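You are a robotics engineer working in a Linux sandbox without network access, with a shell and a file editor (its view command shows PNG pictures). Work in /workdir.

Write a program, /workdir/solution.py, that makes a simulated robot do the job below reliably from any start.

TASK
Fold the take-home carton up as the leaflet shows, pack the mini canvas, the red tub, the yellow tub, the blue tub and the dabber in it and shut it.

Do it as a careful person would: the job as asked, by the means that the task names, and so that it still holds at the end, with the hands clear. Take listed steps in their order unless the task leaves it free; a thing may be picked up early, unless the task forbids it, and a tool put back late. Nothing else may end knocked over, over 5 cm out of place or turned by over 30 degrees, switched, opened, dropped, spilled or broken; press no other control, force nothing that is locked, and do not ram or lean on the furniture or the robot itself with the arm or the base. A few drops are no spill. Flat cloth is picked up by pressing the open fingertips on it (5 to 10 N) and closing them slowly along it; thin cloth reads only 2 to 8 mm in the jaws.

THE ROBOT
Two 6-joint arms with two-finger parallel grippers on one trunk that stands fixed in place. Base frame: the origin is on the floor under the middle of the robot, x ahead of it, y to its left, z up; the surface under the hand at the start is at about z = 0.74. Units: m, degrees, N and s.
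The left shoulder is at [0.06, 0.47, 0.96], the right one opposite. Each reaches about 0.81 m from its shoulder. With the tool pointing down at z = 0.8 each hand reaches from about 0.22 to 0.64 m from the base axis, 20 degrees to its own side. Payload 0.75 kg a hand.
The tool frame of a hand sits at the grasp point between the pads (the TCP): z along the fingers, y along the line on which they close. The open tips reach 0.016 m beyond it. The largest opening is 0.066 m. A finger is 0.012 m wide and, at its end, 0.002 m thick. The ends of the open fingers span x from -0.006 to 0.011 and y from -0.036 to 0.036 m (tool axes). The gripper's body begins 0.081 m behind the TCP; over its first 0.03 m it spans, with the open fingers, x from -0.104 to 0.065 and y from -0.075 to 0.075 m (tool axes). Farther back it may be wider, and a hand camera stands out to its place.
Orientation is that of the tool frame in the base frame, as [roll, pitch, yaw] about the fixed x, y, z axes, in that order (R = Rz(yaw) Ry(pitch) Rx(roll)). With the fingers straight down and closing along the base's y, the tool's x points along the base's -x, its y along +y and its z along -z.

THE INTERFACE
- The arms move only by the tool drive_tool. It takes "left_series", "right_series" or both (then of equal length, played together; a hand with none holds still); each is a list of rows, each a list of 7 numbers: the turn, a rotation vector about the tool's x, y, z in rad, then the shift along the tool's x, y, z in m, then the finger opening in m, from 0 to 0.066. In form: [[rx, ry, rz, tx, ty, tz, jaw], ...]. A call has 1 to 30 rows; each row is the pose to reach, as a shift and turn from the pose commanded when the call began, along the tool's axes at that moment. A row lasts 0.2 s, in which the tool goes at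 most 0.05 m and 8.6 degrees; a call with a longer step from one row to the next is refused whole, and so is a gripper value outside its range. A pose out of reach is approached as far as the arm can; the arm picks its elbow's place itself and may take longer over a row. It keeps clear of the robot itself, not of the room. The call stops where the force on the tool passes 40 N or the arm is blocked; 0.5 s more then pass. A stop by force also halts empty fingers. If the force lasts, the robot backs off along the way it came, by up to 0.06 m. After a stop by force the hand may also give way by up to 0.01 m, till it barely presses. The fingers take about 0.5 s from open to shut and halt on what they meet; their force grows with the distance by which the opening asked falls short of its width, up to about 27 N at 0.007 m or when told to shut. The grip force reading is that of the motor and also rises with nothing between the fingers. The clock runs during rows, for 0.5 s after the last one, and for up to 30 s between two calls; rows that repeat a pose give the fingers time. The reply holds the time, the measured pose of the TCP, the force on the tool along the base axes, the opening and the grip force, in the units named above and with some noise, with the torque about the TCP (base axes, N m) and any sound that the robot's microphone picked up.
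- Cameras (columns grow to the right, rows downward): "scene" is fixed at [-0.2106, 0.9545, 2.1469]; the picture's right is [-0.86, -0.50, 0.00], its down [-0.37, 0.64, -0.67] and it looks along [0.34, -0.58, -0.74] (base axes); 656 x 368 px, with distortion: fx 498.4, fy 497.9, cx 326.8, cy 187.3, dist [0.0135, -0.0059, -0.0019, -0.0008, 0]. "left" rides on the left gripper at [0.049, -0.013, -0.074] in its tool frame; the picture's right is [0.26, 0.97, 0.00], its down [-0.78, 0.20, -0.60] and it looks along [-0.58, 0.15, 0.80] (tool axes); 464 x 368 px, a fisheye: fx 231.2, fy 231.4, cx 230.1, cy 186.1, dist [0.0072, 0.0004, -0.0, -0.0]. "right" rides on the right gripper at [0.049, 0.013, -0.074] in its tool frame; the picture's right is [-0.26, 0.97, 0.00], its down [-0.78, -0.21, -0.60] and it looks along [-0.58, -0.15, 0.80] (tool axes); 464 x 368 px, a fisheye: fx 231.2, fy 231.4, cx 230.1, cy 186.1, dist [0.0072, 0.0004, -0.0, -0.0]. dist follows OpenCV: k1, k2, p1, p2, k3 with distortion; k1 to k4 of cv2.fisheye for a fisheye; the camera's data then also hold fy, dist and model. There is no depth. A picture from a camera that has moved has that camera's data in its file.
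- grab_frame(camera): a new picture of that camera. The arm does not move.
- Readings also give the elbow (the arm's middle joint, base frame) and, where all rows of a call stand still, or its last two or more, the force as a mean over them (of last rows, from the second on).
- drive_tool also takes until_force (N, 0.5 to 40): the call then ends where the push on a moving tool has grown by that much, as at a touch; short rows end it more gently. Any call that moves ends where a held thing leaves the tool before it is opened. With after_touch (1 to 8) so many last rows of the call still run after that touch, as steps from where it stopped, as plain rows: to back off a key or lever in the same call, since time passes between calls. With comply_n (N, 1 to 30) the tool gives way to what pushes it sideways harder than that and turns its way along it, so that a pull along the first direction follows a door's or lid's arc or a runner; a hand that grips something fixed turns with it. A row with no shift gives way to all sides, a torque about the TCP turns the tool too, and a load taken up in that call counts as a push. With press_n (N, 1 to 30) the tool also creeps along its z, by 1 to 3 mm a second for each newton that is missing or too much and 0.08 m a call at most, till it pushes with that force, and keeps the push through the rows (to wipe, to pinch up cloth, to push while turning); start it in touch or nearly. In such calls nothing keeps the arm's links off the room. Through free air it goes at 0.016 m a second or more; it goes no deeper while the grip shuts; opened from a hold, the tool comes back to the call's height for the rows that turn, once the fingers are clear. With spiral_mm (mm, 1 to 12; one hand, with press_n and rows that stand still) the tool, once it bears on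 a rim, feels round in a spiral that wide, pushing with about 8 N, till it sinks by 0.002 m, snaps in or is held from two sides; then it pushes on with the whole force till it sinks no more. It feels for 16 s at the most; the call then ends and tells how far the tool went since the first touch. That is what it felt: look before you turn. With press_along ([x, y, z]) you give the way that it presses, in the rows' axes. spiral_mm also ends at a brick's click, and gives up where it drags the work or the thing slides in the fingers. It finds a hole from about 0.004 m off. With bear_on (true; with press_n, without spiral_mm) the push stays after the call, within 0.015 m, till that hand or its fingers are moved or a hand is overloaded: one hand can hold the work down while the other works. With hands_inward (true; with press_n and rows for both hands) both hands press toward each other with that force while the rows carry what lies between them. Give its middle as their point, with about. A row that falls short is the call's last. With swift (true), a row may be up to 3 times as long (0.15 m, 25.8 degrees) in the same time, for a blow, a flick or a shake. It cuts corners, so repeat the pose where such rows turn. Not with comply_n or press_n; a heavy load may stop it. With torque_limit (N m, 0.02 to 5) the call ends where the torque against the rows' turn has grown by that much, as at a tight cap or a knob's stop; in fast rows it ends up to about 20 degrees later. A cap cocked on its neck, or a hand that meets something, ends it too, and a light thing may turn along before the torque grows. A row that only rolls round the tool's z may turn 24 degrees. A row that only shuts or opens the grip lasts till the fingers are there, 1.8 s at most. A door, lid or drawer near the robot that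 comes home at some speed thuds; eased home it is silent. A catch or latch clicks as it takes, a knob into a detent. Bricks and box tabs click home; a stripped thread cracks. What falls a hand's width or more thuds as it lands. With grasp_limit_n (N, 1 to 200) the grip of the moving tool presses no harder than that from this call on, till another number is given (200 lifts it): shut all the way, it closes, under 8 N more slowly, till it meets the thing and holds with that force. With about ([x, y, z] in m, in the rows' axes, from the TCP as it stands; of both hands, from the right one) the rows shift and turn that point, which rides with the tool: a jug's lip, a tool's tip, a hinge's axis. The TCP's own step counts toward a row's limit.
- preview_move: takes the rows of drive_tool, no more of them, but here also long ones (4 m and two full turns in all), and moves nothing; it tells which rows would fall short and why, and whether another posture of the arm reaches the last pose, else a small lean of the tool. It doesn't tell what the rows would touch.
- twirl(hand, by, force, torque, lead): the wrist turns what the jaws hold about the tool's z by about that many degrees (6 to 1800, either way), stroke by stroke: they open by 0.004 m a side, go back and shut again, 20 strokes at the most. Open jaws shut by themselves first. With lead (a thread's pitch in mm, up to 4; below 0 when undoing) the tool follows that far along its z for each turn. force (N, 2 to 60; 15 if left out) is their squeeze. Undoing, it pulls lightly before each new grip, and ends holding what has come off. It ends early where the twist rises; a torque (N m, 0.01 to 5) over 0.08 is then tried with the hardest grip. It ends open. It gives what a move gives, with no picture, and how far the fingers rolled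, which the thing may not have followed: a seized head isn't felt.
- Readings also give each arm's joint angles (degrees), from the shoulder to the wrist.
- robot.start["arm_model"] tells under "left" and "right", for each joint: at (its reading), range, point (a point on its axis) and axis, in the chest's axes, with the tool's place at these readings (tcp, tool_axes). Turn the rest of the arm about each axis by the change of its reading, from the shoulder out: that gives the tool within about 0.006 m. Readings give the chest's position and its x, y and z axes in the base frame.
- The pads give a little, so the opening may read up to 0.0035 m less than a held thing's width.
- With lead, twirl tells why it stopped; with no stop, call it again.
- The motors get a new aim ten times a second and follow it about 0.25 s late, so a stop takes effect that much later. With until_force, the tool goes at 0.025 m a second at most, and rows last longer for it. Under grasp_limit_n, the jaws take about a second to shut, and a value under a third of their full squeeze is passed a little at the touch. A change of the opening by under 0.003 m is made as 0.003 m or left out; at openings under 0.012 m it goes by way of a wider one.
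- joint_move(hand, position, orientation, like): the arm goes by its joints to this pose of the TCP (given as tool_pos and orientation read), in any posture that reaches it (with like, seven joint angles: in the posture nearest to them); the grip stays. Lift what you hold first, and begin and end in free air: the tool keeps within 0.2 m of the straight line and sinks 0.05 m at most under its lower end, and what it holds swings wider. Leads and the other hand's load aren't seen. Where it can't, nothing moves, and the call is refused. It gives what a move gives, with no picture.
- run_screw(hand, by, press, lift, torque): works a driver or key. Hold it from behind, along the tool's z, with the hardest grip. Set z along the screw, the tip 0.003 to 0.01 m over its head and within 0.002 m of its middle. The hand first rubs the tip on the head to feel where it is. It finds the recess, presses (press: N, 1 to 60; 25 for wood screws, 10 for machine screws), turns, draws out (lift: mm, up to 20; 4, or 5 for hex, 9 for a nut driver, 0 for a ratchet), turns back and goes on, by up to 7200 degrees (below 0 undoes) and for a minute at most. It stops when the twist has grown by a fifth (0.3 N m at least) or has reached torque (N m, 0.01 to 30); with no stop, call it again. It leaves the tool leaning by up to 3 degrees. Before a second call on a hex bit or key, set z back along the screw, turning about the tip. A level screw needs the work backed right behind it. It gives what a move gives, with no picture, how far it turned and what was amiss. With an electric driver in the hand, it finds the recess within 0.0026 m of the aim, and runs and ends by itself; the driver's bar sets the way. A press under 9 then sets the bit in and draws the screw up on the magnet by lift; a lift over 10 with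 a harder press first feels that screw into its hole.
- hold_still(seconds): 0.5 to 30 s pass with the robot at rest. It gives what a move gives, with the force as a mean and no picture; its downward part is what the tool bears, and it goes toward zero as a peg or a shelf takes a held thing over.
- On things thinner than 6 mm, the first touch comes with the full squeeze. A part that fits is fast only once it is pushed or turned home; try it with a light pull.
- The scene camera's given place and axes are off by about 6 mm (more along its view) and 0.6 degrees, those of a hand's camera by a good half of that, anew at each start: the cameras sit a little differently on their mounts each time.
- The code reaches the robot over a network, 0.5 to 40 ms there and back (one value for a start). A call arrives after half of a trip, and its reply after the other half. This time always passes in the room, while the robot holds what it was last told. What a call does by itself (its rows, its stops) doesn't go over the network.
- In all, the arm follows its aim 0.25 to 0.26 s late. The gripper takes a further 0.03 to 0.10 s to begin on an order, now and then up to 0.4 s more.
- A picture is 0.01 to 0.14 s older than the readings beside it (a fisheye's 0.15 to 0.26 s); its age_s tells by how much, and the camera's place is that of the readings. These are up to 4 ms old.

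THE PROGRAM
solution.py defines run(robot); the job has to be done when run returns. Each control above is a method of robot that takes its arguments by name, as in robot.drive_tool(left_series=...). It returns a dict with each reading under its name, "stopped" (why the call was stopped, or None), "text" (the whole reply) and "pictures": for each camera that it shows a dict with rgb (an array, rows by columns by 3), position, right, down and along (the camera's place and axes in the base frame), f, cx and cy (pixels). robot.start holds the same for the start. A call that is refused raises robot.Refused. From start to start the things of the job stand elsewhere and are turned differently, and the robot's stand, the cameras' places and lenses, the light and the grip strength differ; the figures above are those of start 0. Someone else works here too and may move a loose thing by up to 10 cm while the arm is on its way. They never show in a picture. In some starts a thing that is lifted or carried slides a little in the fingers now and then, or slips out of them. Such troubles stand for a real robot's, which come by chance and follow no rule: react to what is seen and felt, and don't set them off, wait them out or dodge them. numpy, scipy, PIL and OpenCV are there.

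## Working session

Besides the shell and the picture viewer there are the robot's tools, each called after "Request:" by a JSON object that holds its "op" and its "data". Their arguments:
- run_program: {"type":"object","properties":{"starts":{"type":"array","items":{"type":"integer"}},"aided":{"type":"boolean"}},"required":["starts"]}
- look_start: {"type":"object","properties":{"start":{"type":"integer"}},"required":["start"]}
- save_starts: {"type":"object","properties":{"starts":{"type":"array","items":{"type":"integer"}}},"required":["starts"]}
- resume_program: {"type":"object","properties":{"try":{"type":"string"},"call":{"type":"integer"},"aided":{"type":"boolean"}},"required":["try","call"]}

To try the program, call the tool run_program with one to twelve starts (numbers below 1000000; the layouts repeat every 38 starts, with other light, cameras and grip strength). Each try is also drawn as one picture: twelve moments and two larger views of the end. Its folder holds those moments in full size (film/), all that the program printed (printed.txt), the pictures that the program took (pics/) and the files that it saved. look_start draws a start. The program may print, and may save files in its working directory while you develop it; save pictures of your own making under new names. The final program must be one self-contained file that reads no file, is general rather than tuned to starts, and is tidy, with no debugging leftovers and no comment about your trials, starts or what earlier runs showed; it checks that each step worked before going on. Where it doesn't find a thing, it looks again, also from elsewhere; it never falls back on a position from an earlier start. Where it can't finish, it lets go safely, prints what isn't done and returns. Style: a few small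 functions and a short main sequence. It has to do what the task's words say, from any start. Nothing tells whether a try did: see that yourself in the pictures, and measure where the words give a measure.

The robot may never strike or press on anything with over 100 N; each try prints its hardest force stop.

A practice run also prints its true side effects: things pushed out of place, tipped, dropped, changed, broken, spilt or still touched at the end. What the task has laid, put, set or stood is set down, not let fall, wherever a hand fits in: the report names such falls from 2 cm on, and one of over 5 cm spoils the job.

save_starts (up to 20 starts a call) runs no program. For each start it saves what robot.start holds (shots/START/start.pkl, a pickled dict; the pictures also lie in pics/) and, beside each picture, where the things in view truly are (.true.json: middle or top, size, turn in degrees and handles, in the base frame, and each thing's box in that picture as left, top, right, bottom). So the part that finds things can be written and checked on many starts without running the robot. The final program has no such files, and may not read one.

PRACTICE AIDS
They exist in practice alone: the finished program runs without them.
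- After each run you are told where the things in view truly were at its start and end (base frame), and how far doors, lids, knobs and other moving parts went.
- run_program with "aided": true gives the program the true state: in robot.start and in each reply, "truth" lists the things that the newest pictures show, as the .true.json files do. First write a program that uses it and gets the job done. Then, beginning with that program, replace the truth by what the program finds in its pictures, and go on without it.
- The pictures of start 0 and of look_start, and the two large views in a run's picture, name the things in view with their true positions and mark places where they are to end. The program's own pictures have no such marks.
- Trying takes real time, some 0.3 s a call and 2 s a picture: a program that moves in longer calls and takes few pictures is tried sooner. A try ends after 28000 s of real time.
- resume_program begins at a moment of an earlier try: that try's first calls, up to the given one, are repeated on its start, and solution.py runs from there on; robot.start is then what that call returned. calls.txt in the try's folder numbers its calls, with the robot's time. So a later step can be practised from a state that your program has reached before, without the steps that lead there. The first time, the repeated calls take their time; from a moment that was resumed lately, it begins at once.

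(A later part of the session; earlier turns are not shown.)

```bash
cd /workdir; cat src/10_pack.py src/11_job.py
```

```text
# ---------------------------------------------------------------- Packing

# Each thing's place in the carton (x, y, turn), and its width between the jaws, which close along its y.
PLACES = {'mini canvas': (-30, -38, 0, 50), 'red tub': (-10, 13, 90, 36), 'yellow tub': (-42, 53, 90, 36),
          'blue tub': (22, 53, 90, 36), 'dabber': (48, -25, 90, 17)}
STATIONS = [(0.32, 0.40, 0.98), (0.28, 0.2, 1.02), (0.42, 0.32, 0.97), (0.36, 0.12, 1.04)]
CONVINCING = 0.28
Load = collections.namedtuple('Load', 'name lean taken_at')


def views_from(rig, station):
    x, y, z = station
    rig.travel({hand: pose(downward(Y), [x, 0, z] + y * OUTWARD[hand]) for hand in HANDS})
    return rig.views(HANDS)


def in_carton(rig, T):
    return abs(apply(inv(rig.belief.carton()), T[:3, 3])[:2]).max() < 0.078


def sighted(rig, name, view, near, reach, size):
    """How well a thing shows near a place, and its pose on whatever it lies on."""
    view.eye = rig.belief.eye(view)
    score, T = find([view], SHAPES[name], near, reach, [0] if 'tub' in name else range(0, 360, 6), size)
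    on_board = rig.off_boards(np.array([[*T[:2, 3], 0]])) < 5
    T[2, 3] = TABLE_Z + (CARD if in_carton(rig, T) else 0.006 * on_board)
    print(f' sighted {name} {score:.2f}', T[:3, 3].round(4), round(yaw_of(T)), rig.really(name, view)) #dev
    return score, T


def search(rig, name):
    """Looks for all missing things, from one station after another and more and more widely, till this one is found."""
    yield GOOD
    for station in STATIONS * 2:
        views = views_from(rig, station)
        rig.adopt(views, [rig.belief])
        areas = [(view, [0.48, 0, 0.746] + side * OUTWARD[view.hand]) for view in views for side in (0.41, 0.1)[:1 + (station[1] < 0.35)]]
        for thing in [thing for thing in PLACES if thing not in rig.things]:
            score, T = max((sighted(rig, thing, view, near, 0.26, 0.0025) for view, near in areas), key=lambda found: found[0])
            if score > CONVINCING:
                rig.things[thing] = T
        if name in rig.things:
            return
    raise GaveUp(f'the {name} is nowhere to be seen')


def follow(rig, name, hand, reach, size):
    """Looks for a thing where it was last seen, and forgets that place if it has gone."""
    score, T = sighted(rig, name, rig.views([hand])[0], rig.things.pop(name)[:3, 3], reach, size)
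    if score > CONVINCING:
        rig.things[name] = T
    return name in rig.things


def grasp_at(rig, hand, T, lean, turns=(0, 180), clear_of=()):
    """The best of the tool's poses round a thing that lies at T, after its score."""
    R, panels, options = rot(Y, lean) @ downward(Y), rig.belief.frames(), []
    for turn in turns:
        G = T @ pose(rot(Z, turn), STILL) @ pose(R, 0.0115 * Z - R @ [0.003, 0, 0.007])
        apart = min((1000 * norm((fingertips(G, OPEN) - thing[:3, 3])[:, :2]).min() - 28 for thing in clear_of), default=99)
        score = min(ease(hand, [(G,), (raised(G, 65),)]), rig.room(hand, G, panels) / 2, apart / 2)
        options.append((score - abs(solve(hand, G)[5] - rig.arm[hand].q[5]) / 60, G))
    return max(options, key=lambda option: option[0])


def taking(rig, hand, name, lean):
    others = [T for thing, T in rig.things.items() if thing != name]
    return grasp_at(rig, hand, rig.things[name], lean, range(0, 360, 20 if 'tub' in name else 180), others)


def putting(rig, hand, name, lean):
    x, y, turn, _ = PLACES[name]
    return grasp_at(rig, hand, rig.belief.carton() @ pose(rot(Z, turn), [x / 1000, y / 1000, CARD]), lean)


def check_grip(arm):
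    if not 0.011 < arm.gap < PLACES[arm.load.name][3] / 1000 + 0.005:
        arm.load = None
        raise Upset('nothing is in the jaws')


def pick(rig, name):
    """Homes in on a thing by the hand's camera and lifts it, leaning as the hand will have to in the carton."""
    options = [(putting(rig, hand, name, lean)[0] - abs(lean) / 10, hand, lean) for hand in HANDS for lean in (0, -15, 15, -27, 27)]
    score, hand, lean = max((min(score, taking(rig, hand, name, lean)[0] + 4), hand, lean) for score, hand, lean in options)
    yield score
    arm, jaw = rig.arm[hand], min(OPEN, PLACES[name][3] / 1000 + 0.024)
    print(f' pick {name} {hand} lean {lean} take {taking(rig, hand, name, lean)[0]:.1f} put {putting(rig, hand, name, lean)[0]:.1f}') #dev
    for height, reach, size, leeway in ((120, 0.13, 0.002, 0.04), (45, 0.04, 0.001, 0.02)):
        was = rig.things[name]
        rig.travel({hand: rig.above(taking(rig, hand, name, lean)[1], height)})
        if not follow(rig, name, hand, reach, size) or norm((rig.things[name] - was)[:3, 3]) > leeway:
            return
    G = raised(taking(rig, hand, name, lean)[1], -1.5 * min(3, rig.tried['missed']))
    rig.enter({hand: (raised(G, 24), jaw, STILL)})
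    rig.drive({hand: [(G, jaw, STILL)]}, 0.012)
    rig.tried['missed'] += 1
    del rig.things[name]
    arm.load = Load(name, lean, G)
    rig.drive({hand: [(G, 0, STILL)] * 2}, grasp_limit_n=14)
    rig.state('grip', hand) #dev
    check_grip(arm)
    rig.drive({hand: [(raised(G, mm), 0, STILL) for mm in (8, 50)]})
    check_grip(arm)


def set_down(rig, hand, G):
    """Lowers what a hand holds till it stands, lets go of it and lifts the hand."""
    arm = rig.arm[hand]
    rig.enter({hand: (raised(G, 26), 0, STILL)})
    rig.drive({hand: [(raised(G, 4), 0, STILL), (raised(G, -1), 0, -1.5 * Z)]}, 0.012)
    rig.state('down', hand) #dev
    check_grip(arm)
    jaw, arm.load = arm.gap + 0.012, None
    rig.drive({hand: [(raised(G, -1), jaw, -1.5 * Z)] * 2})
    rig.drive({hand: [(raised(G, 10), jaw, STILL), (raised(G, 55), jaw, STILL), (raised(G, 75), OPEN, STILL)]})


def place(rig, hand):
    arm = rig.arm[hand]
    name, lean, _ = arm.load
    yield GOOD
    rig.travel({hand: rig.above(putting(rig, hand, name, lean)[1], 65)})
    check_grip(arm)
    rig.check(other(hand), hand)
    G = putting(rig, hand, name, lean)[1]
    set_down(rig, hand, G)
    rig.things[name] = on_table(*apply(G, TIP)[:2], 0)
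    follow(rig, name, hand, 0.04, 0.0015)


def pack(rig, name):
    """The next action toward having a thing in the carton."""
    for hand, arm in rig.arm.items():
        if arm.load:
            return place(rig, hand)
    return pick(rig, name) if name in rig.things else search(rig, name)


# ---------------------------------------------------------------- The job

GOOD, MOVE_COST, HOPELESS = 4, 2.5, -14

# For each flap: the hand that folds it, places along its crease for that hand and for the other, and how far inside the other holds.
FLAPS = dict(sideR=('right', [-60, -40], [40, 20, 60, 0], 91), sideL=('right', [-40, -60, -20], [40, 20, 60, 0], 91),
             wingL=('left', [255, 270, 235], [180, 200, 160], 100), wingR=('left', [255, 270, 235], [180, 200, 160], 100),
             flap=('left', [0, -30, 30], [0, -20, 20], 145))
# How each crease is started, since no finger gets under card that lies quite flat.
STARTS = dict(sideR=(tip_up, 'sideL', 'right', [-30, -50, -10], ('sideR', [75, 55], -16)),
              sideL=(rock, 'sideR', 'right', [-55, -35], ('sideL', [75, 55], -16)),
              wingL=(tip_up, 'wingR', 'left', [270, 250, 290], ('wingL', [185, 200], -14)),
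              wingR=(rock, 'wingL', 'left', [275, 255], ('wingR', [185, 200], -14)),
              flap=(rock, 'wingL', 'right', [210, 230], ('flap', [0, 20, -20], -18), 35, 0),
              front=(rock, 'sideL', 'left', [45, 20], ('front', [0, 20, -20], -22), 38, 0.4))


def start_crease(rig, name):
    action, *how = STARTS[name]
    return action(rig, name, *how)


def stand(rig, name):
    """The next action toward standing a flap up."""
    hand, alongs, holds, inside = FLAPS[name]
    angle, scoops_ahead = rig.angle(name), rig.tried['scoop'] - rig.tried['tip_up'] - rig.tried['rock']
    if angle > 38:
        return lay(rig, name, hand, alongs, (name, holds, inside))
    flat = scoops_ahead > 0 if angle < 15 and abs(scoops_ahead) > 1 else angle < 2.5 and not overhangs(rig, name, alongs[0])
    return start_crease(rig, name) if flat else scoop(rig, name, hand, alongs, (name, holds, inside + 12))


def turn_in(rig, name):
    return fold_ear(rig, name, 'right' if name.startswith('fear') else 'left')


def make_front(rig, name):
    return start_crease(rig, name) if rig.angle(name) < 5 and rig.tried['rock'] < 2 + rig.tried['roll_front'] else roll_front(rig)


def make_back(rig, name):
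    return lift_lid(rig) if rig.angle(name, 'lid') < 5 and rig.tried['lift_lid'] < 2 + rig.tried['raise_back'] else raise_back(rig)


def rolled(rig, name): return min(268, rig.angle(name, 'top', 'inner')) + min(2, rig.clicks)
def packed(rig, name): return name in rig.things and in_carton(rig, rig.things[name])
def closed(rig, name): return min(rig.angle('back', name) - 90, rig.angle('back'), rig.angle('flap') + 25)


# A step takes actions till its progress reaches aim, or after some repeats least. home is where the carton best lies for it.
Step = collections.namedtuple('Step', 'what name action progress aim least home')
STEPS = [*(Step('the sides', name, stand, Rig.angle, 80, 70, (0.395, -0.075)) for name in ('sideR', 'sideL')),
         *(Step('the ears', name, turn_in, Rig.angle, 65, 55, (0.385, -0.07)) for name in ('fearR', 'fearL')),
         *(Step('the ears', name, turn_in, Rig.angle, 84, 76, (0.385, -0.07)) for name in ('bearR', 'bearL')),
         *(Step('the ears', name, turn_in, Rig.angle, 50, 45, (0.385, -0.07)) for name in ('fearR', 'fearL')),
         Step('the front wall', 'front', make_front, rolled, 262, 255, (0.4, -0.08)),
         *(Step('the wings', name, stand, Rig.angle, 83, 79, (0.385, -0.17)) for name in ('wingL', 'wingR')),
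         Step('the flap', 'flap', stand, Rig.angle, 38, 38, (0.385, -0.17)),
         *(Step('the back wall', name, turn_in, Rig.angle, 80, 74, (0.385, -0.085)) for name in ('bearR', 'bearL')),
         Step('the back wall', 'back', make_back, Rig.angle, 28, 18, (0.385, -0.085)),
         *(Step('the ' + name, name, pack, packed, 1, 1, (0.385, -0.085)) for name in PLACES),
         Step('the lid', 'lid', lambda rig, name: shut(rig), closed, 84, 84, (0.385, -0.085))]


def survey(rig):
    """Finds the blank, the table's edge and the boards."""
    views = views_from(rig, STATIONS[1]) + views_from(rig, STATIONS[0])
    for hand, camera in rig.camera.items():
        camera.tint = table_tint([view for view in views if view.hand == hand])
    T = find(views[:2], carton_shape({}), np.array([0.43, -0.1, TABLE_Z]), 0.2, range(-48, 49, 4), 0.005)[1]
    rig.belief = rig.belief.placed(T)
    if not rig.adopt(views, [rig.belief]):
        recover(rig)
    rig.near_edge, rig.far_edge = table_edge(views), max(rig.far_edge, rig.belief.points()[:, 0].max() + 0.01)
    for view in views[2:]:
        score, T = find([view], [('board', BOARD)], [0.48, 0, TABLE_Z] + 0.41 * OUTWARD[view.hand], 0.22, range(0, 180, 6), 0.004)
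        print(f' board {score:.2f}', T[:2, 3].round(3), round(yaw_of(T)), 'edge', round(rig.near_edge, 3)) #dev
        rig.boards += [T] * int(score > 0.25)


def suspected(rig, T):
    """The states in which the last action may have left a carton that lies at about T."""
    loose = rig.belief.placed(T, 0.008).guessing(rig.belief.angles(), 2.5).guessing(rig.locked, 1.5)
    return [loose.guessing(outcome) for outcome in (*filter(None, rig.outcomes), {})]


def recover(rig):
    """Gets both hands clear, and finds the carton again from one station after another."""
    rig.retreat()
    for station in STATIONS[1:] + STATIONS[:1]:
        try:
            views, was = views_from(rig, station), rig.belief.carton()
        except Upset:
            rig.retreat()
            continue
        T = find(views, carton_shape(rig.belief.angles()), was[:3, 3], 0.15, yaw_of(was) + np.arange(-48, 49, 4), 0.005)[1]
        if rig.adopt(views, suspected(rig, was) + suspected(rig, T)):
            return
    raise GaveUp("the carton can't be made out")


def review(rig):
    """Lifts the hands off the carton and looks at what has become of it."""
    rig.withdraw()
    views = rig.views(HANDS)
    if not rig.adopt(views, suspected(rig, rig.belief.carton())):
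        raise Upset('the carton does not look as expected')
    before = rig.belief.angles() #dev
    rig.belief = rig.belief.mended(views, rig.locked)
    for n in HINGES: abs(before[n] - rig.angle(n)) > 6 and print('MENDED', n, round(before[n]), round(rig.angle(n)), rig.truth.get(n, {}).get('now')) #dev


def perform(rig, plan):
    rig.doing = plan.__name__
    try:
        next(plan, None)
        if rig.outcomes:
            review(rig)
    except Upset as why:
        print('UPSET', rig.robot.n, why) #dev
        recover(rig)
    rig.report() #dev
    rig.tried[rig.doing] += 1
    rig.outcomes = []


def rating(rig, plan):
    rig.doing = plan.__name__
    return next(plan)


def move_carton(rig, target):
    return (carry if max(rig.angle('sideL'), rig.angle('sideR')) > 55 else slide)(rig, target)


def better_place(rig, step, score):
    """A free place near the step's home where its next action would go clearly better than here, if there is one."""
    real, here = rig.belief, rig.belief.carton()
    card, home = apply(inv(here), real.points()[::5]), np.array([max(step.home[0], rig.near_edge + 0.09), step.home[1], 0])
    def at(cell): return on_table(*home + np.multiply(cell, [0.02, 0.02, 10]))
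    def free(T): return rig.off_boards(apply(T, card)) > 6 and T[0, 3] > rig.near_edge + 0.05 and apply(T, card)[:, 0].max() < rig.far_edge

    cells = [cell for cell in itertools.product(range(-2, 4), range(-5, 6), range(-3, 4)) if free(at(cell)) and free(between(here, at(cell), 0.6))]
    values, best = {}, (0, 0, 0)
    while cells and len(values) < 10 and values.get(best, -np.inf) < GOOD:
        cell = min(cells, key=lambda cell: norm(np.subtract(cell, best)) + 0.3 * norm(cell))
        cells.remove(cell)
        rig.belief = real.placed(at(cell))
        value, rig.belief = rating(rig, step.action(rig, step.name)), real
        values[cell] = min(value, rating(rig, move_carton(rig, at(cell))) + GOOD) if value > score + MOVE_COST else value
        best = max(values, key=values.get)
    print(f' here {score:.1f};', *(f'{cell} {value:.1f}'.replace(', ', ',') for cell, value in values.items())) #dev
    return at(best) if values.get(best, -np.inf) > score + MOVE_COST else None


def attempt(rig, step):
    """Takes a step's next action, after moving the carton if the arms can't do it well where it lies."""
    for may_move in (True, True, False):
        mark(rig, step) #dev
        plan = step.action(rig, step.name)
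        score = rating(rig, plan)
        target = better_place(rig, step, score) if may_move and score < GOOD - MOVE_COST else None
        if target is None:
            break
        move = move_carton(rig, target)
        rating(rig, move)
        print('MOVE', move.__name__, target[:2, 3].round(3), round(yaw_of(target))) #dev
        perform(rig, move)
    if score < HOPELESS:
        raise GaveUp(f'the hands have no way to get at {step.what}')
    print('ACT', step.name, plan.__name__, round(score, 1)) #dev
    perform(rig, plan)


def work_through(rig, step):
    rig.tried.clear()
    for _ in range(14):
        if step.progress(rig, step.name) >= np.interp(rig.tried[rig.doing], [1, 3], [step.aim, step.least]):
            return
        attempt(rig, step)
    raise GaveUp(f'{step.what} failed time after time')


def stand_back(rig):
    """Puts back whatever is still held, and parks the hands."""
    try:
        for hand, arm in rig.arm.items():
            if arm.load:
                rig.travel({hand: raised(arm.load.taken_at, 50)})
                set_down(rig, hand, arm.load.taken_at)
        rig.withdraw()
        rig.travel({})
    except Upset:
        rig.retreat()


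def run(robot):
    rig, to_do = Rig(robot), list(STEPS)
    try:
        survey(rig)
        while to_do:
            work_through(rig, to_do[0])
            if to_do.pop(0).name == 'front':
                rig.locked = TRAY
    except (GaveUp, Upset) as why:
        print(f'Stopped: {why}. Not done:', ', '.join(dict.fromkeys(step.what for step in to_do)))
    stand_back(rig)
```

```bash
cd /workdir; cat src/04_view.py src/05_track.py; cat dev/lab2.py; cat b.sh r.sh f.sh seg.sh
```

```text
# ---------------------------------------------------------------- The hand cameras

class Camera:
    """A hand camera: its fisheye lens, and its mount on the tool as fitted to the fingers in its picture."""

    def __init__(self, picture, tool, gap):
        self.f = np.array([picture['f'], picture.get('fy', picture['f'])])
        self.centre = np.array([picture['cx'], picture['cy']])
        self.bend = [*np.asarray(picture.get('dist', []), float)[3::-1], 1]
        axes = Rotation.from_matrix(np.column_stack([picture['right'], picture['down'], picture['along']])).as_matrix()
        self.mount = self.fit_mount(picture['rgb'].max(2), inv(tool) @ pose(axes, picture['position']), gap)
        self.tint = np.zeros(3)

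    def project(self, points, eye):
        p = apply(inv(eye), points)
        off_axis = np.hypot(p[..., 0], p[..., 1]) + 1e-12
        angle = np.arctan2(off_axis, p[..., 2])
        return p[..., :2] * (angle * np.polyval(self.bend, angle * angle) / off_axis)[..., None] * self.f + self.centre

    @staticmethod
    def finger_edges(gap):
        """Points on the fingers' outlines, with the direction of each."""
        lines = [((-1.18, .03, 16), (-.346, .092, -1), np.linspace(2, 50, 20), 1), ((-1.18, .03, 16), (1, 0, 0), np.linspace(1.95, 7.8, 6), -1),
                 ((8.57, 2.2, 16), (.209, .406, -1), np.linspace(2, 35, 20), -1)]
        both = [((np.add(start, np.multiply(along, d)) / 1000 + Y * gap / 2) * [1, k, 1], np.multiply(along, [1, k, 1]) * k * sense)
                for k in (-1, 1) for start, along, spread, sense in lines for d in spread]
        return map(np.array, zip(*both))

    def fit_mount(self, grey, given, gap):
        points, along = self.finger_edges(gap)
        x, prior = np.zeros(6), np.diag(np.repeat([0.005, 0.0035], 3) ** -2)
        def seen(x, shift=0.): return self.project(points + shift, turned(given, x[:3], x[3:]))
        for reach in (25, 15, 8, 4, 3, 2):
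            uv = seen(x)
            normal = (seen(x, along * 1e-4) - uv)[:, ::-1] * [-1, 1]
            normal /= norm(normal)[:, None]
            d = np.arange(-reach - 1, reach + 1.01, 0.5)
            lines = (uv[:, None] + normal[:, None] * d[:, None]).astype(np.float32)
            smooth = cv2.GaussianBlur(np.minimum(grey, 255 if reach < 5 else 110).astype(np.float32), (0, 0), 0.7)
            profile, d = cv2.remap(smooth, lines[..., 0], lines[..., 1], cv2.INTER_LINEAR), d[1:-1]
            rise = np.clip(profile[:, 2:] - profile[:, :-2], 0, None)
            from_dark = rise * (profile[:, 1:-1] < 170)
            peak = (from_dark * np.exp(-0.5 * (d / reach) ** 2)).argmax(1)
            mass = (rise * (abs(np.arange(len(d)) - peak[:, None]) <= 3)) ** 2
            found = uv + normal * (mass @ d / (mass.sum(1) + 1e-9))[:, None]
            for _ in range(6):
                miss, *nudged = [((seen(x + 1e-5 * e) - found) * normal).sum(1) for e in np.eye(7, 6, -1)]
                J = (nudged - miss).T / 1e-5
                weight = (from_dark.max(1) > 5) / (max(0.5, reach / 4) ** 2 + miss ** 2)
                x = x - np.linalg.solve(J.T @ (J * weight[:, None]) + prior, J.T @ (weight * miss) + prior @ x)
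        return turned(given, x[:3], x[3:])


class View:
    """A hand camera's picture with the arm's readings; blind marks the fingers and whatever is too dark to judge."""

    def __init__(self, rgb, camera, arm):
        self.rgb, self.camera, self.hand, self.read, self.q = rgb, camera, arm.hand, arm.read, arm.q
        self.eye = arm.read @ camera.mount
        self.fingers = np.zeros(rgb.shape[:2], np.uint8)
        cv2.circle(self.fingers, tuple(map(int, camera.centre)), 550, 1, 640)
        for k in (-1, 1):
            finger = camera.project((FINGER + Y * arm.gap / 2) * [1, k, 1], camera.mount)
            cv2.fillConvexPoly(self.fingers, cv2.convexHull(finger.astype(np.int32)), 1)
        light = np.percentile(rgb[self.fingers == 0][:, 0], 85)
        dark = cv2.morphologyEx((rgb.max(2) < 0.33 * light).astype(np.uint8), cv2.MORPH_OPEN, np.ones((6, 6)))
        self.blind = cv2.dilate(dark | self.fingers, np.ones((7, 7))).astype(np.float32)
        self.log = np.log(rgb.astype(np.float32) + 8)
        self.shade, self.warmth = np.log(rgb[..., 0] + np.float32(0.25 * light)), self.log[..., 0] - self.log[..., 1]

    def edge_profiles(self, uv, normal, kind, outline, reach):
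        """Shifts along each edge's normal, how strongly the picture shows the edge at each, and which edges are hidden."""
        fine = 2 if reach < 8 else 1
        d, two = np.arange(-reach - 2, reach + 2.1, 1 / fine), 2 * fine

        def sample(image, aside, border=0):
            lines = (uv[:, None] + normal[:, None] * d[:, None] + aside * normal[:, None, ::-1] * [1, -1]).astype(np.float32)
            return cv2.remap(image, lines[..., 0], lines[..., 1], cv2.INTER_LINEAR, borderValue=border)

        def across(image, blur):
            image = cv2.GaussianBlur(image, (0, 0), blur + reach / 25)
            profile = sum(sample(image, aside) for aside in (-2, 0, 2)) / 3
            return profile, profile[:, fine:-3 * fine] - profile[:, 3 * fine:-fine]

        shade, drop = across(self.shade, 0.6)
        groove = np.minimum(shade[:, :-2 * two], shade[:, 2 * two:]) - shade[:, two:-two]
        strength = np.choose(kind[:, None], [drop, -drop, 1.5 * abs(drop), 3 * groove])
        strength = np.maximum(strength, outline[:, None] * np.maximum(0.4 * abs(drop), 2 * (across(self.warmth, 1.2)[1] - 0.012)))
        hidden = sample(self.blind, 0, 1)[:, two:-two] > 0
        return d[two:-two], np.where(hidden, 0, strength), hidden[:, hidden.shape[1] // 2]


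# ---------------------------------------------------------------- Keeping track of the carton

class Belief:
    """A Kalman filter over the carton's pose, its crease angles and the errors of both arms."""
    ANGLES, ARM = slice(6, 20), {'left': slice(20, 29), 'right': slice(29, 38)}

    def __init__(self):
        self.start, self.x = on_table(0, 0, 0), np.zeros(38)
        self.P = np.diag(np.square([0.003] * 20 + [*np.radians([0.5, 0.6, 0.8, 2, 2, 2]), 0.002, 0.002, 0.002] * 2))
        self.score, self.edges, self.found = 0., np.zeros(len(NAMES)), np.zeros(len(NAMES))

    @property
    def share(self): return self.found.sum() / (self.edges.sum() + 5)
    def carton(self): return turned(self.start, self.x[:3], self.x[3:6])
    def angles(self): return dict(zip(HINGES, np.degrees(self.x[self.ANGLES])))
    def frames(self): return self.carton() @ np.array([*fold(self.angles()).values()])
    def loosen(self, part, sd): self.P[part, part] += np.diag(np.square(sd))

    def points(self):
        frames = self.frames()[EDGE_PANEL]
        return np.einsum('nij,nj->ni', frames[:, :3, :3], EDGE_POINT) + frames[:, :3, 3]

    def anew(self, parts=(), values=(), sds=()):
        """A copy with some parts of the state set afresh."""
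        new = Belief()
        new.start, new.x, new.P = self.start, self.x.copy(), self.P.copy()
        for i, value, sd in zip(parts, values, sds):
            new.P[i, :] = new.P[:, i] = 0
            new.x[i], new.P[i, i] = value, sd ** 2
        return new

    def guessing(self, angles, sd=7):
        return self.anew([6 + HINGES.index(name) for name in angles], np.radians([*angles.values()]), [np.radians(sd)] * len(angles))

    def placed(self, T, shift=0.012, turn=3):
        """A copy in which the carton lies flat on the table within about this much of a pose."""
        new = self.anew(range(6), [0] * 6, [0.003, 0.003, np.radians(turn), shift, shift, 0.0003])
        new.start = on_table(*T[:2, 3], yaw_of(T))
        return new

    def true_tool(self, hand, T, q, sense=1):
        """Where a tool that is read at T really is; with sense -1, the reverse."""
        error = sense * jacobian(hand, q) @ self.x[self.ARM[hand]]
        return turned(T, error[:3], error[3:])

    def eye(self, view):
        return self.true_tool(view.hand, view.read, view.q) @ view.camera.mount

    def sight(self, view):
        """The edges in view: pixel, normal, kind (face, far side of a cut, fold, flat crease), whether they lie against the
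        table, the derivative of their shift by the state, their panel and their weight."""
        frames, eye, project = self.frames(), self.eye(view), view.camera.project
        R, top, crease = frames[EDGE_PANEL, :3, :3], EDGE_POINT[:, 2] > 0, EDGE_CREASE >= 0
        bend = np.where(crease, self.x[5 + EDGE_CREASE], 0)
        out, up = np.einsum('nij,nj->ni', R, EDGE_OUT), R[:, :, 2] * np.where(top, 1, -1)[:, None]
        p = self.points() - out * (top * np.tan(np.clip(bend, 0, 2.1) / 2) * CARD / 2)[:, None]
        uv, far = project(p, eye), norm(eye[:3, 3] - p)
        face, cut = (((eye[:3, 3] - p) * normal).sum(1) / far > 0.05 for normal in (up, out))
        k = np.flatnonzero((face | cut & ~crease) & (uv > 3).all(1) & (uv < np.subtract(view.rgb.shape[1::-1], 4)).all(1) & (p[:, 2] > TABLE_Z - 0.02))
        k = k[view.fingers[uv[k, 1].astype(int), uv[k, 0].astype(int)] == 0]
        hits = panel_hits(frames, eye[:3, 3], p[k])
        for own in (EDGE_PANEL, np.where(crease, EDGE_CREASE, EDGE_PANEL)):
            hits[own[k], np.arange(len(k))] = np.inf
        clear = hits.min(0) > 1 - 0.0005 / far[k]
        k, backed = k[clear], np.isfinite(hits.min(0)[clear])
        p, uv, face, cut, crease, bend, out, up = (a[k] for a in (p, uv, face, cut, crease, bend, out, up))
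        by_shift = np.stack([(project(p + 1e-4 * e, eye) - uv) / 1e-4 for e in np.eye(3)], -1)
        along = np.einsum('nij,nj->ni', by_shift, np.cross(up, out))
        normal = along[:, ::-1] * [1, -1] / norm(along)[:, None]
        normal *= np.sign(np.einsum('ni,nij,nj->n', normal, by_shift, np.where(face[:, None], out, up)))[:, None]
        g = np.einsum('ni,nij->nj', normal, by_shift)
        J = np.zeros((len(k), 38))
        J[:, :6] = np.c_[np.cross(p - frames[0, :3, 3], g), g]
        for j, name in enumerate(HINGES):
            J[:, 6 + j] = MOVED_BY[EDGE_PANEL[k], j] * (np.cross(p - apply(frames[j + 1], PANELS[name][1]), g) @ frames[j + 1, :3, :3] @ PANELS[name][2])
        J[:, self.ARM[view.hand]] = -np.c_[np.cross(p - view.read[:3, 3], g), g] @ jacobian(view.hand, view.q)
        kind = np.where(crease, np.where(abs(bend) < 0.45, 3, 2), np.where(face, np.where(cut | ~backed, 0, 2), 1))
        too_thin = (kind == 1) & (abs((g * up).sum(1)) * CARD < 2.5)
        weight = np.clip(norm(along) / 800, 0, 1) * ~too_thin * np.array([1, 0.5, 0.5, 0.25])[kind]
        return [a[weight > 0] for a in (uv, normal, kind, ~backed & (kind != 3) & (~cut | crease), J, EDGE_PANEL[k], weight)]

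    def fitted(self, view):
        """A copy that is fitted to a picture, with each panel's edges in view, those that were found, and a score to compare guesses by."""
        new, info = self.anew(), np.linalg.inv(self.P)
        for doubt in (1, 0.6, 0.35, 0.2, 0.12, 0.07, 0.04, 0, 0):
            uv, normal, kind, outline, J, panel, weight = new.sight(view)
            if len(uv) < 15:
                return self.anew()
            sd = np.clip(doubt * np.sqrt(((J @ self.P) * J).sum(1)), 0, 20) + 0.8
            d, strength, hidden = view.edge_profiles(uv, normal, kind, outline, int(min(40, 2.5 * np.percentile(sd, 90))))
            before, after = np.roll(strength, 1, 1), np.roll(strength, -1, 1)
            likely = ((strength >= before) & (strength > after) & (abs(d) < d[-1])) * np.clip((strength - 0.012) / 0.08, 0, 1) * (1 + strength)
            at = d + (d[1] - d[0]) * np.clip((after - before) / (2 * (2 * strength - before - after) + 1e-6), -0.5, 0.5)
            weight, change = weight * ~hidden, np.zeros(38)
            for _ in range(4):
                pull = likely * np.exp(-0.5 * ((at - (J @ change)[:, None]) / sd[:, None]) ** 2)
                total = pull.sum(1)
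                trust = weight / (total + 0.15) / (2 * sd) ** 2
                A = J.T @ (J * (trust * total)[:, None]) + info
                change = np.linalg.solve(A, J.T @ (trust * (pull * at).sum(1)) - info @ (new.x - self.x))
            new.x += change
        P, moved = np.linalg.inv(A), new.x - self.x
        new.edges, new.found = (np.bincount(panel, part, len(NAMES)) for part in (weight, weight * (total > 0.15)))
        new.P, new.score = (P + P.T) / 2, (1.7 * new.found - 0.7 * new.edges).sum() - 0.5 * moved @ info @ moved
        new.debug = uv, normal, kind, hidden, total, (pull * at).sum(1) / (total + 1e-9) #dev
        return new

    def seeing(self, views):
        """A copy that is fitted to those of the pictures that bear it out."""
        new, fits = self.anew(), []
        for view in views:
            fits.append(new.fitted(view))
            new = fits[-1] if fits[-1].share > 0.45 else new
        new.score, new.edges, new.found = (sum(parts) for parts in zip(*((fit.score, fit.edges, fit.found) for fit in fits)))
        new.fits = " ".join(f"{fit.share:.2f}x{fit.edges.sum():.0f}" for fit in fits) #dev
        return new

    def mended(self, views, fixed):
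        """This fitted belief, or a clearly better one with other angles for the panels that fit worst."""
        best, lack = self, (self.edges - 1.3 * self.found) * [name in HINGES and name not in fixed for name in NAMES]
        for i in [i for i in lack.argsort()[:-3:-1] if lack[i] > 3]:
            angles = best.angles()[NAMES[i]] + np.array([0, -14, 14, -30, 30, -48])
            same, *others = (best.guessing({NAMES[i]: angle}, 6).seeing(views) for angle in angles[(angles > -25) & (angles < 115) | (angles == angles[0])])
            rivals = [rival for rival in others if rival.found[i] > max(same.found[i] + 4, 0.75 * rival.edges[i]) and rival.score > same.score + 6]
            best = max(rivals, key=lambda belief: belief.score, default=same if same.found[i] > best.found[i] + 4 else best)
        return best




# ================================================================ development harness
import builtins, pickle, traceback
np.set_printoptions(suppress=True, linewidth=200)
SIM = globals().get('SIM'); OPT = globals().get('OPT', {})
if not SIM:
    _LOG = open('log.txt', 'w')
    def print(*a): builtins.print(*a, file=_LOG); _LOG.flush()
NICE = {'left side':'sideL','right side':'sideR','left front ear':'fearL','right front ear':'fearR','left back ear':'bearL','right back ear':'bearR','front wall':'front','wall top':'top','inner wall':'inner','back wall':'back','lid':'lid','lid flap':'flap','left lid wing':'wingL','right lid wing':'wingR'}
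VIEW = dict(az=-100, el=15, width=.45)
def _bel(b): return {k: v for k, v in b.__dict__.items() if k not in ('debug',)}
def _revive(cls, d): o = cls.__new__(cls); o.__dict__.update(d); return o
class Counted:
    def __init__(s, robot, n=0): s._r = robot; s.n = n; s.start = robot.start; s.Refused = robot.Refused; s.rig = None; s.states = {}; s.clock = 0
    def __getattr__(s, name):
        def call(**kw):
            s.n += 1; r = getattr(s._r, name)(**kw); s.clock = r.get('clock', s.clock)
            if s.rig: s.rig.note(r)
            if name == 'grab_frame' and s.rig: s.rig.seen.update(s.rig.fresh)
            return r
        return call
class Lab(Rig):
    def __init__(s, robot):
        s.truth = {}; s.fresh = set(); s.seen = set(); s.said = {}; s.moan = None; s.step = 0; s.last_fit = ''; super().__init__(robot); s.note(robot.start); robot.rig = s
    def note(s, r):
        if r.get('truth'): s.fresh = set()
        for t in r.get('truth') or []:
            n = t['name'].replace('take-home ', '').replace('carton ', ''); n = NICE.get(n, n); s.truth[n] = t; s.fresh.add(n)
    def take(s, r):
        super().take(r)
        extra = [l for l in r['text'].split('\n') if l and not l.startswith(('left_', 'right_', 'clock', 'chest', 'stops so far', 'left joints', 'right joints'))]
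        if extra or r['stopped']:
            m = ' '.join(extra or [r['stopped']]).replace(', approached as far as the arm can', '').replace('(the readings are from after the stop)', '').replace('the commanded pose is now the measured one', '')[:170]; key = ''.join(c for c in m if c.isalpha())
            if key != s.moan: print('   !!', s.robot.n, m)
            s.moan = key
        if SIM and SIM.hits: print('   !! hits', s.robot.n, SIM.hits); SIM.hits = {}
    def views(s, hands):
        s.seen = set(); return super().views(hands)
    def keep(s, views, beliefs, tag):
        if SIM: return
        pics = [dict(cam=v.hand, jpg=cv2.imencode('.png', v.rgb)[1], read=v.read, q=v.q, gap=s.arm[v.hand].gap, camera=v.camera.__dict__) for v in views]
        pickle.dump(dict(n=s.robot.n, tag=tag, doing=s.doing, pics=pics, beliefs=[_bel(b) for b in beliefs], truth={n: s.truth[n] for n in s.seen}), open('log.pkl', 'ab'))
    def really(s, name, view):
        s.keep([view], [s.belief], name); t = s.truth.get(name) if name in s.seen else None
        return f"true {t['centre']} {t['yaw']}" if t else ''
    def errors(s, b):
        out = {n: b.angles()[n] - s.truth[n]['now'] for n in HINGES if n in s.seen}
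        if 'carton' in s.seen:
            t = s.truth['carton']; C = b.carton(); out.update(mm=1000 * norm(C[:2, 3] - t['centre'][:2]), yaw=yaw_of(C) - t['yaw'])
        return out
    def told(s, views, beliefs, best):
        s.keep(views, beliefs, 'look'); e = s.errors(best)
        print(f" see {s.robot.n} {''.join(v.hand[0] for v in views)} {best.share:.2f} {best.fits}", ' '.join(f'{n}{v:+.0f}' for n, v in e.items() if abs(v) > (3.5 if n != 'mm' else 7)))
        if best.share > .5:
            wrong = {n: s.truth[n]['now'] for n in HINGES if abs(e.get(n, 0)) > 20}
            if wrong or e.get('mm', 0) > 25: print('WRONG', s.robot.n, {n: round(v) for n, v in e.items() if abs(v) > 20})
            if wrong and OPT.get('mend'): best.__dict__.update({k: v for k, v in best.guessing(wrong, 3).__dict__.items() if k in 'xP'})
    def report(s):
        a = s.belief.angles(); C = s.belief.carton(); was = s.__dict__.setdefault('reported', {}); out = []
        for n in HINGES:
            t = s.truth.get(n, {}).get('now', np.nan) if n in s.seen else np.nan
            if abs(a[n] - was.get(n, 0)) > 4 or abs(a[n] - t) > 6: out.append(f'{n}={a[n]:.0f}({t:.0f})'); was[n] = a[n]
        print(f'  -> {s.robot.n} t={s.robot.clock:.0f}', C[:2, 3].round(3), round(yaw_of(C)), *out)
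    def state(s, tag, *hands, view=None):
        if not OPT.get('log', 1): return
        C = s.belief.carton(); out = f' #{s.robot.n} {tag}'
        for h in hands:
            a = s.arm[h]
            if h != hands[0]: out += f' | hold {norm(a.force):.0f}'; continue
            out += f" | {h[0]} {(apply(inv(C) @ s.tool(h), TIP) * 1000).round(0)} e{(C[:3, :3].T @ (a.read - a.goal)[:3, 3] * 1000).round(0)} F{(C[:3, :3].T @ a.force).round(0)} gap {a.gap * 1000:.1f}/{a.grip:.0f}"
        new = {n: s.truth[n]['now'] for n in HINGES if n in s.fresh and abs(s.truth[n]['now'] - s.said.get(n, 0)) > 1.6}; s.said.update(new)
        t = s.truth.get('carton'); out += ' | ' + ' '.join(f'{n}={v:.0f}' for n, v in new.items()) + (f" | {t['centre']} {t['yaw']} {t['tilt']}" if t else '')
        print(out.replace('. ', ' ').replace('.]', ']').replace('  ', ' ').replace('[ ', '['))
        if SIM and OPT.get('touch'): print('      ', SIM.touch())
        if SIM and OPT.get('view'): SIM.view(**{**VIEW, **OPT['view']}, tag=tag)
def mark(g, step):
    if not isinstance(step, str): g.step = [x is step for x in STEPS].index(True); step = step.name
    if OPT.get('upto') == step: raise KeyboardInterrupt
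    print(f'== mark {g.robot.n} {step}')
    d = {k: v for k, v in g.__dict__.items() if k not in ('robot', 'arm', 'belief', 'camera')}
    d.update(arm={h: dict(a.__dict__, load=a.load and tuple(a.load)) for h, a in g.arm.items()}, camera={h: c.__dict__ for h, c in g.camera.items()}, belief=_bel(g.belief))
    if SIM: return pickle.dump((SIM.state(), pickle.dumps(d)), open(f"/workdir/scratch/marks/{OPT.get('id', 'a')}{g.robot.n}.pkl", 'wb'))
    g.robot.states[g.robot.n] = pickle.dumps(d); pickle.dump(g.robot.states, open('states.pkl', 'wb'))
def _rig(r):
    st = globals().get('RESUME')
    if not st: return Lab(r)
    d = pickle.loads(st[1]); g = _revive(Lab, d); g.arm = {h: _revive(Arm, dict(a, load=a['load'] and Load(*a['load']))) for h, a in d['arm'].items()}
    g.camera = {h: _revive(Camera, c) for h, c in d['camera'].items()}; g.belief = _revive(Belief, d['belief']); g.robot = r; r.rig = g; r.n = st[0]
    return g
def run(robot):
    g = _rig(Counted(robot))
    try:
        if 'main' in globals(): main(g)
        else:
            if not globals().get('RESUME'):
                if SIM and OPT.get('first'): g.step = [x.name for x in STEPS].index(OPT['first']) if isinstance(OPT['first'], str) else OPT['first']; setup(g)
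                else: survey(g)
            for step in STEPS[g.step:]:
                if [x is step for x in STEPS].index(True) > [x.name for x in STEPS].index('front'): g.locked = TRAY
                (attempt if step is STEPS[-1] and OPT.get('once') else work_through)(g, step); print('DONE', step.name, round(g.robot.clock))
            print('FINISHED')
    except KeyboardInterrupt: mark(g, 'end'); return g
    except (GaveUp, Upset) as why: print('GAVEUP', why)
    except Exception: print('ERROR', traceback.format_exc())
    mark(g, 'end'); stand_back(g)
    if not SIM: g.robot.grab_frame(camera='scene')
    return g
def setup(g):
    t = g.truth['carton']; g.belief = g.belief.placed(on_table(*t['centre'][:2], t['yaw']), .003, 1).guessing({n: g.truth[n]['now'] for n in HINGES}, 2); g.near_edge = SIM.P['edge']
    g.boards = [on_table(x, y, yaw + 90) for x, y, yaw in SIM.P['boards'] or []]
    views = views_from(g, STATIONS[1])
    for hand, camera in g.camera.items(): camera.tint = table_tint([view for view in views if view.hand == hand])
    g.adopt(views, [g.belief])
#!/bin/bash
# b.sh "OPT dict" [extra dev files]: development build
cd /workdir; O=${1:-"{}"}; shift; { cat src/[01]*.py; echo; echo "OPT = $O"; cat dev/lab2.py; for f in "$@"; do cat dev/$f; done; } > solution.py; python3 -m py_compile solution.py
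#!/bin/bash
# r.sh try call "OPT" files...
T=$1; N=$2; shift 2; /workdir/b.sh "$@"
python3 - <<PY
import pickle,glob
S=pickle.load(open(sorted(glob.glob('/workdir/runs/$T*'))[0]+'/states.pkl','rb'))
open('/workdir/solution.py','a').write('\nRESUME=($N,%r)\n'%S[$N])
PY
#!/bin/bash
# brief log
grep -h -E "^(ACT|MOVE|UPSET|WRONG|MENDED|GAVEUP|ERROR|FINI|Trace|  File|[A-Za-z]*Error)|^  ->|^ here|!! [0-9]|^ (pick|sighted|board)" "$@" | sed -e ':a;N;$!ba;s/\n  ->/ ->/g' | cut -c1-${W:-175}
#!/bin/bash
# seg.sh run from to: the log between two marks
awk -v a=$2 -v b=$3 '/^== mark/{on=($3>=a && $3<b)} on' runs/$1/log.txt | sed 's/stopped in row . //; s/the force on the tool passed its limit/F/; s/(the readings.*//; s/np.float64//g' | grep -v '^UPSET.*F at\|^== mark' | cut -c1-${W:-170}
```

```bash
cd /workdir; for s in 0 1 3 4 8 9 11 14; do echo "--- $s"; awk '/^ACT/{on=($3=="tip_up" && $2=="sideR")} on' runs/038_start$s/log.txt | grep -v '^== mark\|^ here\|^MOVE\|^ stances' | head -14 | awk '/^  ->/{print; exit} {print}' | cut -c1-150; done
```

```text
--- 0
ACT sideR tip_up 10.8
 see 20 rl 0.93 0.91x225 0.93x356 
 see 24 r 0.50 0.50x224 
 see 27 r 0.87 0.87x178 
 #30 edge | r [-108 -31  4] e[2 -1 0] F[-13 -4  6] gap 63.5/4 | hold 27 | | [0.406, -0.094, 0.742] 13.0 0
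 #31 tip | r [-105 -36  17] e[4 -7 -2] F[-10 -4 -6] gap 63.5/4 | hold 26 | sideR=4 | [0.409, -0.095, 0.747] 14.0 4
 #32 tip | r [-92 -36 72] e[4 -6 -5] F[-12 -4 -3] gap 63.8/4 | hold 24 | back=5 sideL=5 sideR=18 | [0.413, -0.094, 0.77] 14.0 18
 #33 tip | r [-64 -37 120] e[2 -7 -10] F[-23 -11  5] gap 64.6/7 | hold 23 | back=10 sideL=8 sideR=32 wingR=3 | [0.424, -0.092, 0.79] 15.0 32
 see 38 lr 0.95 0.93x139 0.95x384 
  -> 38 t=38 [ 0.416 -0.096] 15 sideR=8(8)
--- 1
ACT sideR tip_up 11.9
 see 9 rl 0.93 0.92x223 0.93x355 mm+8
 see 15 r 0.49 0.49x223 mm+10
 see 17 r 0.88 0.88x177 mm+10
 #20 edge | r [-105 -29  6] e[5 1 3] F[-9 -2 8] gap 63.4/4 | hold 26 | | [0.444, -0.066, 0.741] 17.0 0
 #21 tip | r [-102 -32  18] e[7 -3 -0] F[-8 -2 -6] gap 63.4/4 | hold 27 | sideR=3 | [0.447, -0.067, 0.746] 18.0 3
 #22 tip | r [-88 -33 74] e[8 -4 -3] F[-12 -3 -1] gap 63.7/4 | hold 28 | back=5 sideL=6 sideR=17 | [0.451, -0.066, 0.769] 18.0 17
 #23 tip | r [-63 -34 119] e[4 -4 -11] F[-17 -5  2] gap 63.4/4 | hold 28 | back=10 lid=4 sideR=31 wingR=3 | [0.461, -0.064, 0.789] 19.0 31
 see 28 lr 0.96 0.94x148 0.96x392 mm+9
  -> 28 t=26 [ 0.442 -0.074] 19 sideR=7(8)
--- 3
ACT sideR tip_up 2.8
 see 20 rl 0.89 0.85x220 0.89x337 
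 see 25 r 0.34 0.34x219 
 see 28 r 0.78 0.78x177 
 #31 edge | r [-107 -35  2] e[2 -5 -2] F[-12 -7  2] gap 63.2/4 | hold 35 | | [0.46, -0.098, 0.742] -3.0 0
 #32 tip | r [-105 -37  14] e[4 -7 -4] F[-11 -4 -6] gap 63.5/4 | hold 25 | sideR=3 | [0.461, -0.099, 0.747] -2.0 3
 #33 tip | r [-92 -38 70] e[3 -8 -7] F[-13 -5 -5] gap 63.5/6 | hold 25 | back=2 sideL=11 sideR=16 wingR=4 | [0.465, -0.099, 0.767] -2.0 16
 #34 tip | r [-45 -44 121] e[21 -14 -9] F[-8 -8 -0] gap 61.8/0 | hold 26 | back=0 sideL=16 sideR=0 wingR=0 | [0.46, -0.098, 0.742] -2.0 0
 see 38 lr 0.97 0.96x142 0.97x379 sideL-13 bearL+4
  -> 38 t=35 [ 0.457 -0.094] -2 sideL=4(16)
--- 4
ACT sideR tip_up 8.4
 see 20 rl 0.89 0.86x236 0.89x357 
 see 24 r 0.86 0.86x236 
 see 26 r 0.78 0.78x202 
 #29 edge | r [-106 -51  4] e[3 -1 0] F[-14 -8  2] gap 63.4/3 | hold 24 | | [0.394, -0.077, 0.742] 10.0 0
 #30 tip | r [-103 -55  17] e[6 -5 -1] F[-11 -3 -7] gap 63.4/4 | hold 24 | sideR=4 | [0.396, -0.078, 0.747] 11.0 4
 #31 tip | r [-89 -55 76] e[6 -5 -2] F[-9 -5 -5] gap 63.7/5 | hold 24 | back=6 sideL=5 sideR=19 | [0.401, -0.078, 0.771] 11.0 19
 #32 tip | r [-61 -57 123] e[5 -7 -8] F[-18 -10  4] gap 64.1/6 | hold 25 | back=10 sideL=6 sideR=33 wingR=3 | [0.412, -0.077, 0.791] 12.0 33
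 see 37 lr 0.95 0.93x135 0.95x400 
  -> 37 t=36 [ 0.406 -0.077] 12 sideR=8(8)
--- 8
ACT sideR tip_up 8.2
 see 31 rl 0.89 0.86x226 0.89x339 
 see 34 r 0.77 0.77x222 
 see 37 r 0.87 0.87x179 
 #40 edge | r [-110 -34  1] e[-1 -4 -3] F[-12 -6  4] gap 63.3/4 | hold 22 | | [0.401, -0.072, 0.742] 0.0 0
 #41 tip | r [-84 -37 24] e[24 -7 6] F[-0 0 -5] gap 62.0/0 | hold 24 | | [0.402, -0.072, 0.742] 0.0 0
 see 45 lr 0.91 0.91x101 0.91x347 
  -> 45 t=41 [ 0.397 -0.074] 0
--- 9
ACT sideR tip_up 13.9
 see 9 rl 0.91 0.89x217 0.91x355 
 see 12 r 0.90 0.90x223 
 see 15 r 0.85 0.85x180 
 #18 edge | r [-107 -33  4] e[2 -3 -0] F[-14 -1  3] gap 63.4/4 | hold 29 | | [0.423, -0.07, 0.742] 35.0 0
 #19 tip | r [-104 -38  19] e[4 -8 0] F[-11 -4 -7] gap 63.7/4 | hold 29 | sideR=4 | [0.425, -0.071, 0.748] 36.0 4
 #20 tip | r [-82 -32 83] e[13 -2 6] F[-10 -1  0] gap 62.1/0 | hold 26 | sideR=0 | [0.425, -0.071, 0.741] 36.0 0
 see 24 lr 0.95 0.92x146 0.95x374 
  -> 24 t=21 [ 0.425 -0.072] 36
--- 11
ACT sideR tip_up 4.4
 see 9 rl 0.85 0.82x233 0.85x324 
 see 14 r 0.44 0.44x232 
 see 17 r 0.74 0.74x178 
 #20 edge | r [-108 -31  2] e[1 -1 -1] F[-11 -4  1] gap 63.4/5 | hold 31 | | [0.393, -0.123, 0.742] 0.0 0
 #21 tip | r [-107 -32  18] e[2 -3 -0] F[-10 -3 -7] gap 63.4/4 | hold 28 | sideR=4 | [0.394, -0.124, 0.748] 1.0 4
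 #22 tip | r [-93 -32 76] e[2 -2 -2] F[-12 -4 -3] gap 63.4/5 | hold 26 | back=6 sideL=4 sideR=19 | [0.399, -0.124, 0.772] 1.0 19
 #23 tip | r [-65 -32 121] e[1 -2 -9] F[-16 -9  1] gap 63.4/4 | hold 28 | back=3 sideL=27 sideR=29 wingR=8 | [0.406, -0.124, 0.786] 1.0 29
 see 28 lr 0.90 0.89x90 0.90x334 
  -> 28 t=26 [ 0.385 -0.123] 2 sideL=11(12) sideR=8(7)
--- 14
ACT sideR tip_up 3.9
 see 20 rl 0.92 0.90x220 0.92x326 
 see 24 r 0.56 0.56x218 
 see 27 r 0.77 0.77x159 
 #30 edge | r [-108 -32  4] e[1 -1 1] F[-11 -2  7] gap 63.2/4 | hold 27 | | [0.393, -0.077, 0.742] 0.0 0
 #31 tip | r [-105 -37  17] e[4 -6 -2] F[-9 -5 -7] gap 62.9/4 | hold 27 | sideR=3 | [0.395, -0.079, 0.747] 1.0 3
 #32 tip | r [-93 -38 71] e[3 -7 -6] F[-12 -6 -4] gap 63.2/5 | hold 30 | back=5 sideL=5 sideR=18 | [0.4, -0.079, 0.769] 2.0 18
 #33 tip | r [-47 -42 121] e[19 -11 -9] F[-7 -7 0] gap 61.9/0 | hold 28 | back=0 sideL=-0 sideR=0 | [0.395, -0.079, 0.742] 2.0 0
 see 37 lr 0.95 0.92x101 0.95x335 
  -> 37 t=36 [ 0.395 -0.081] 1
```

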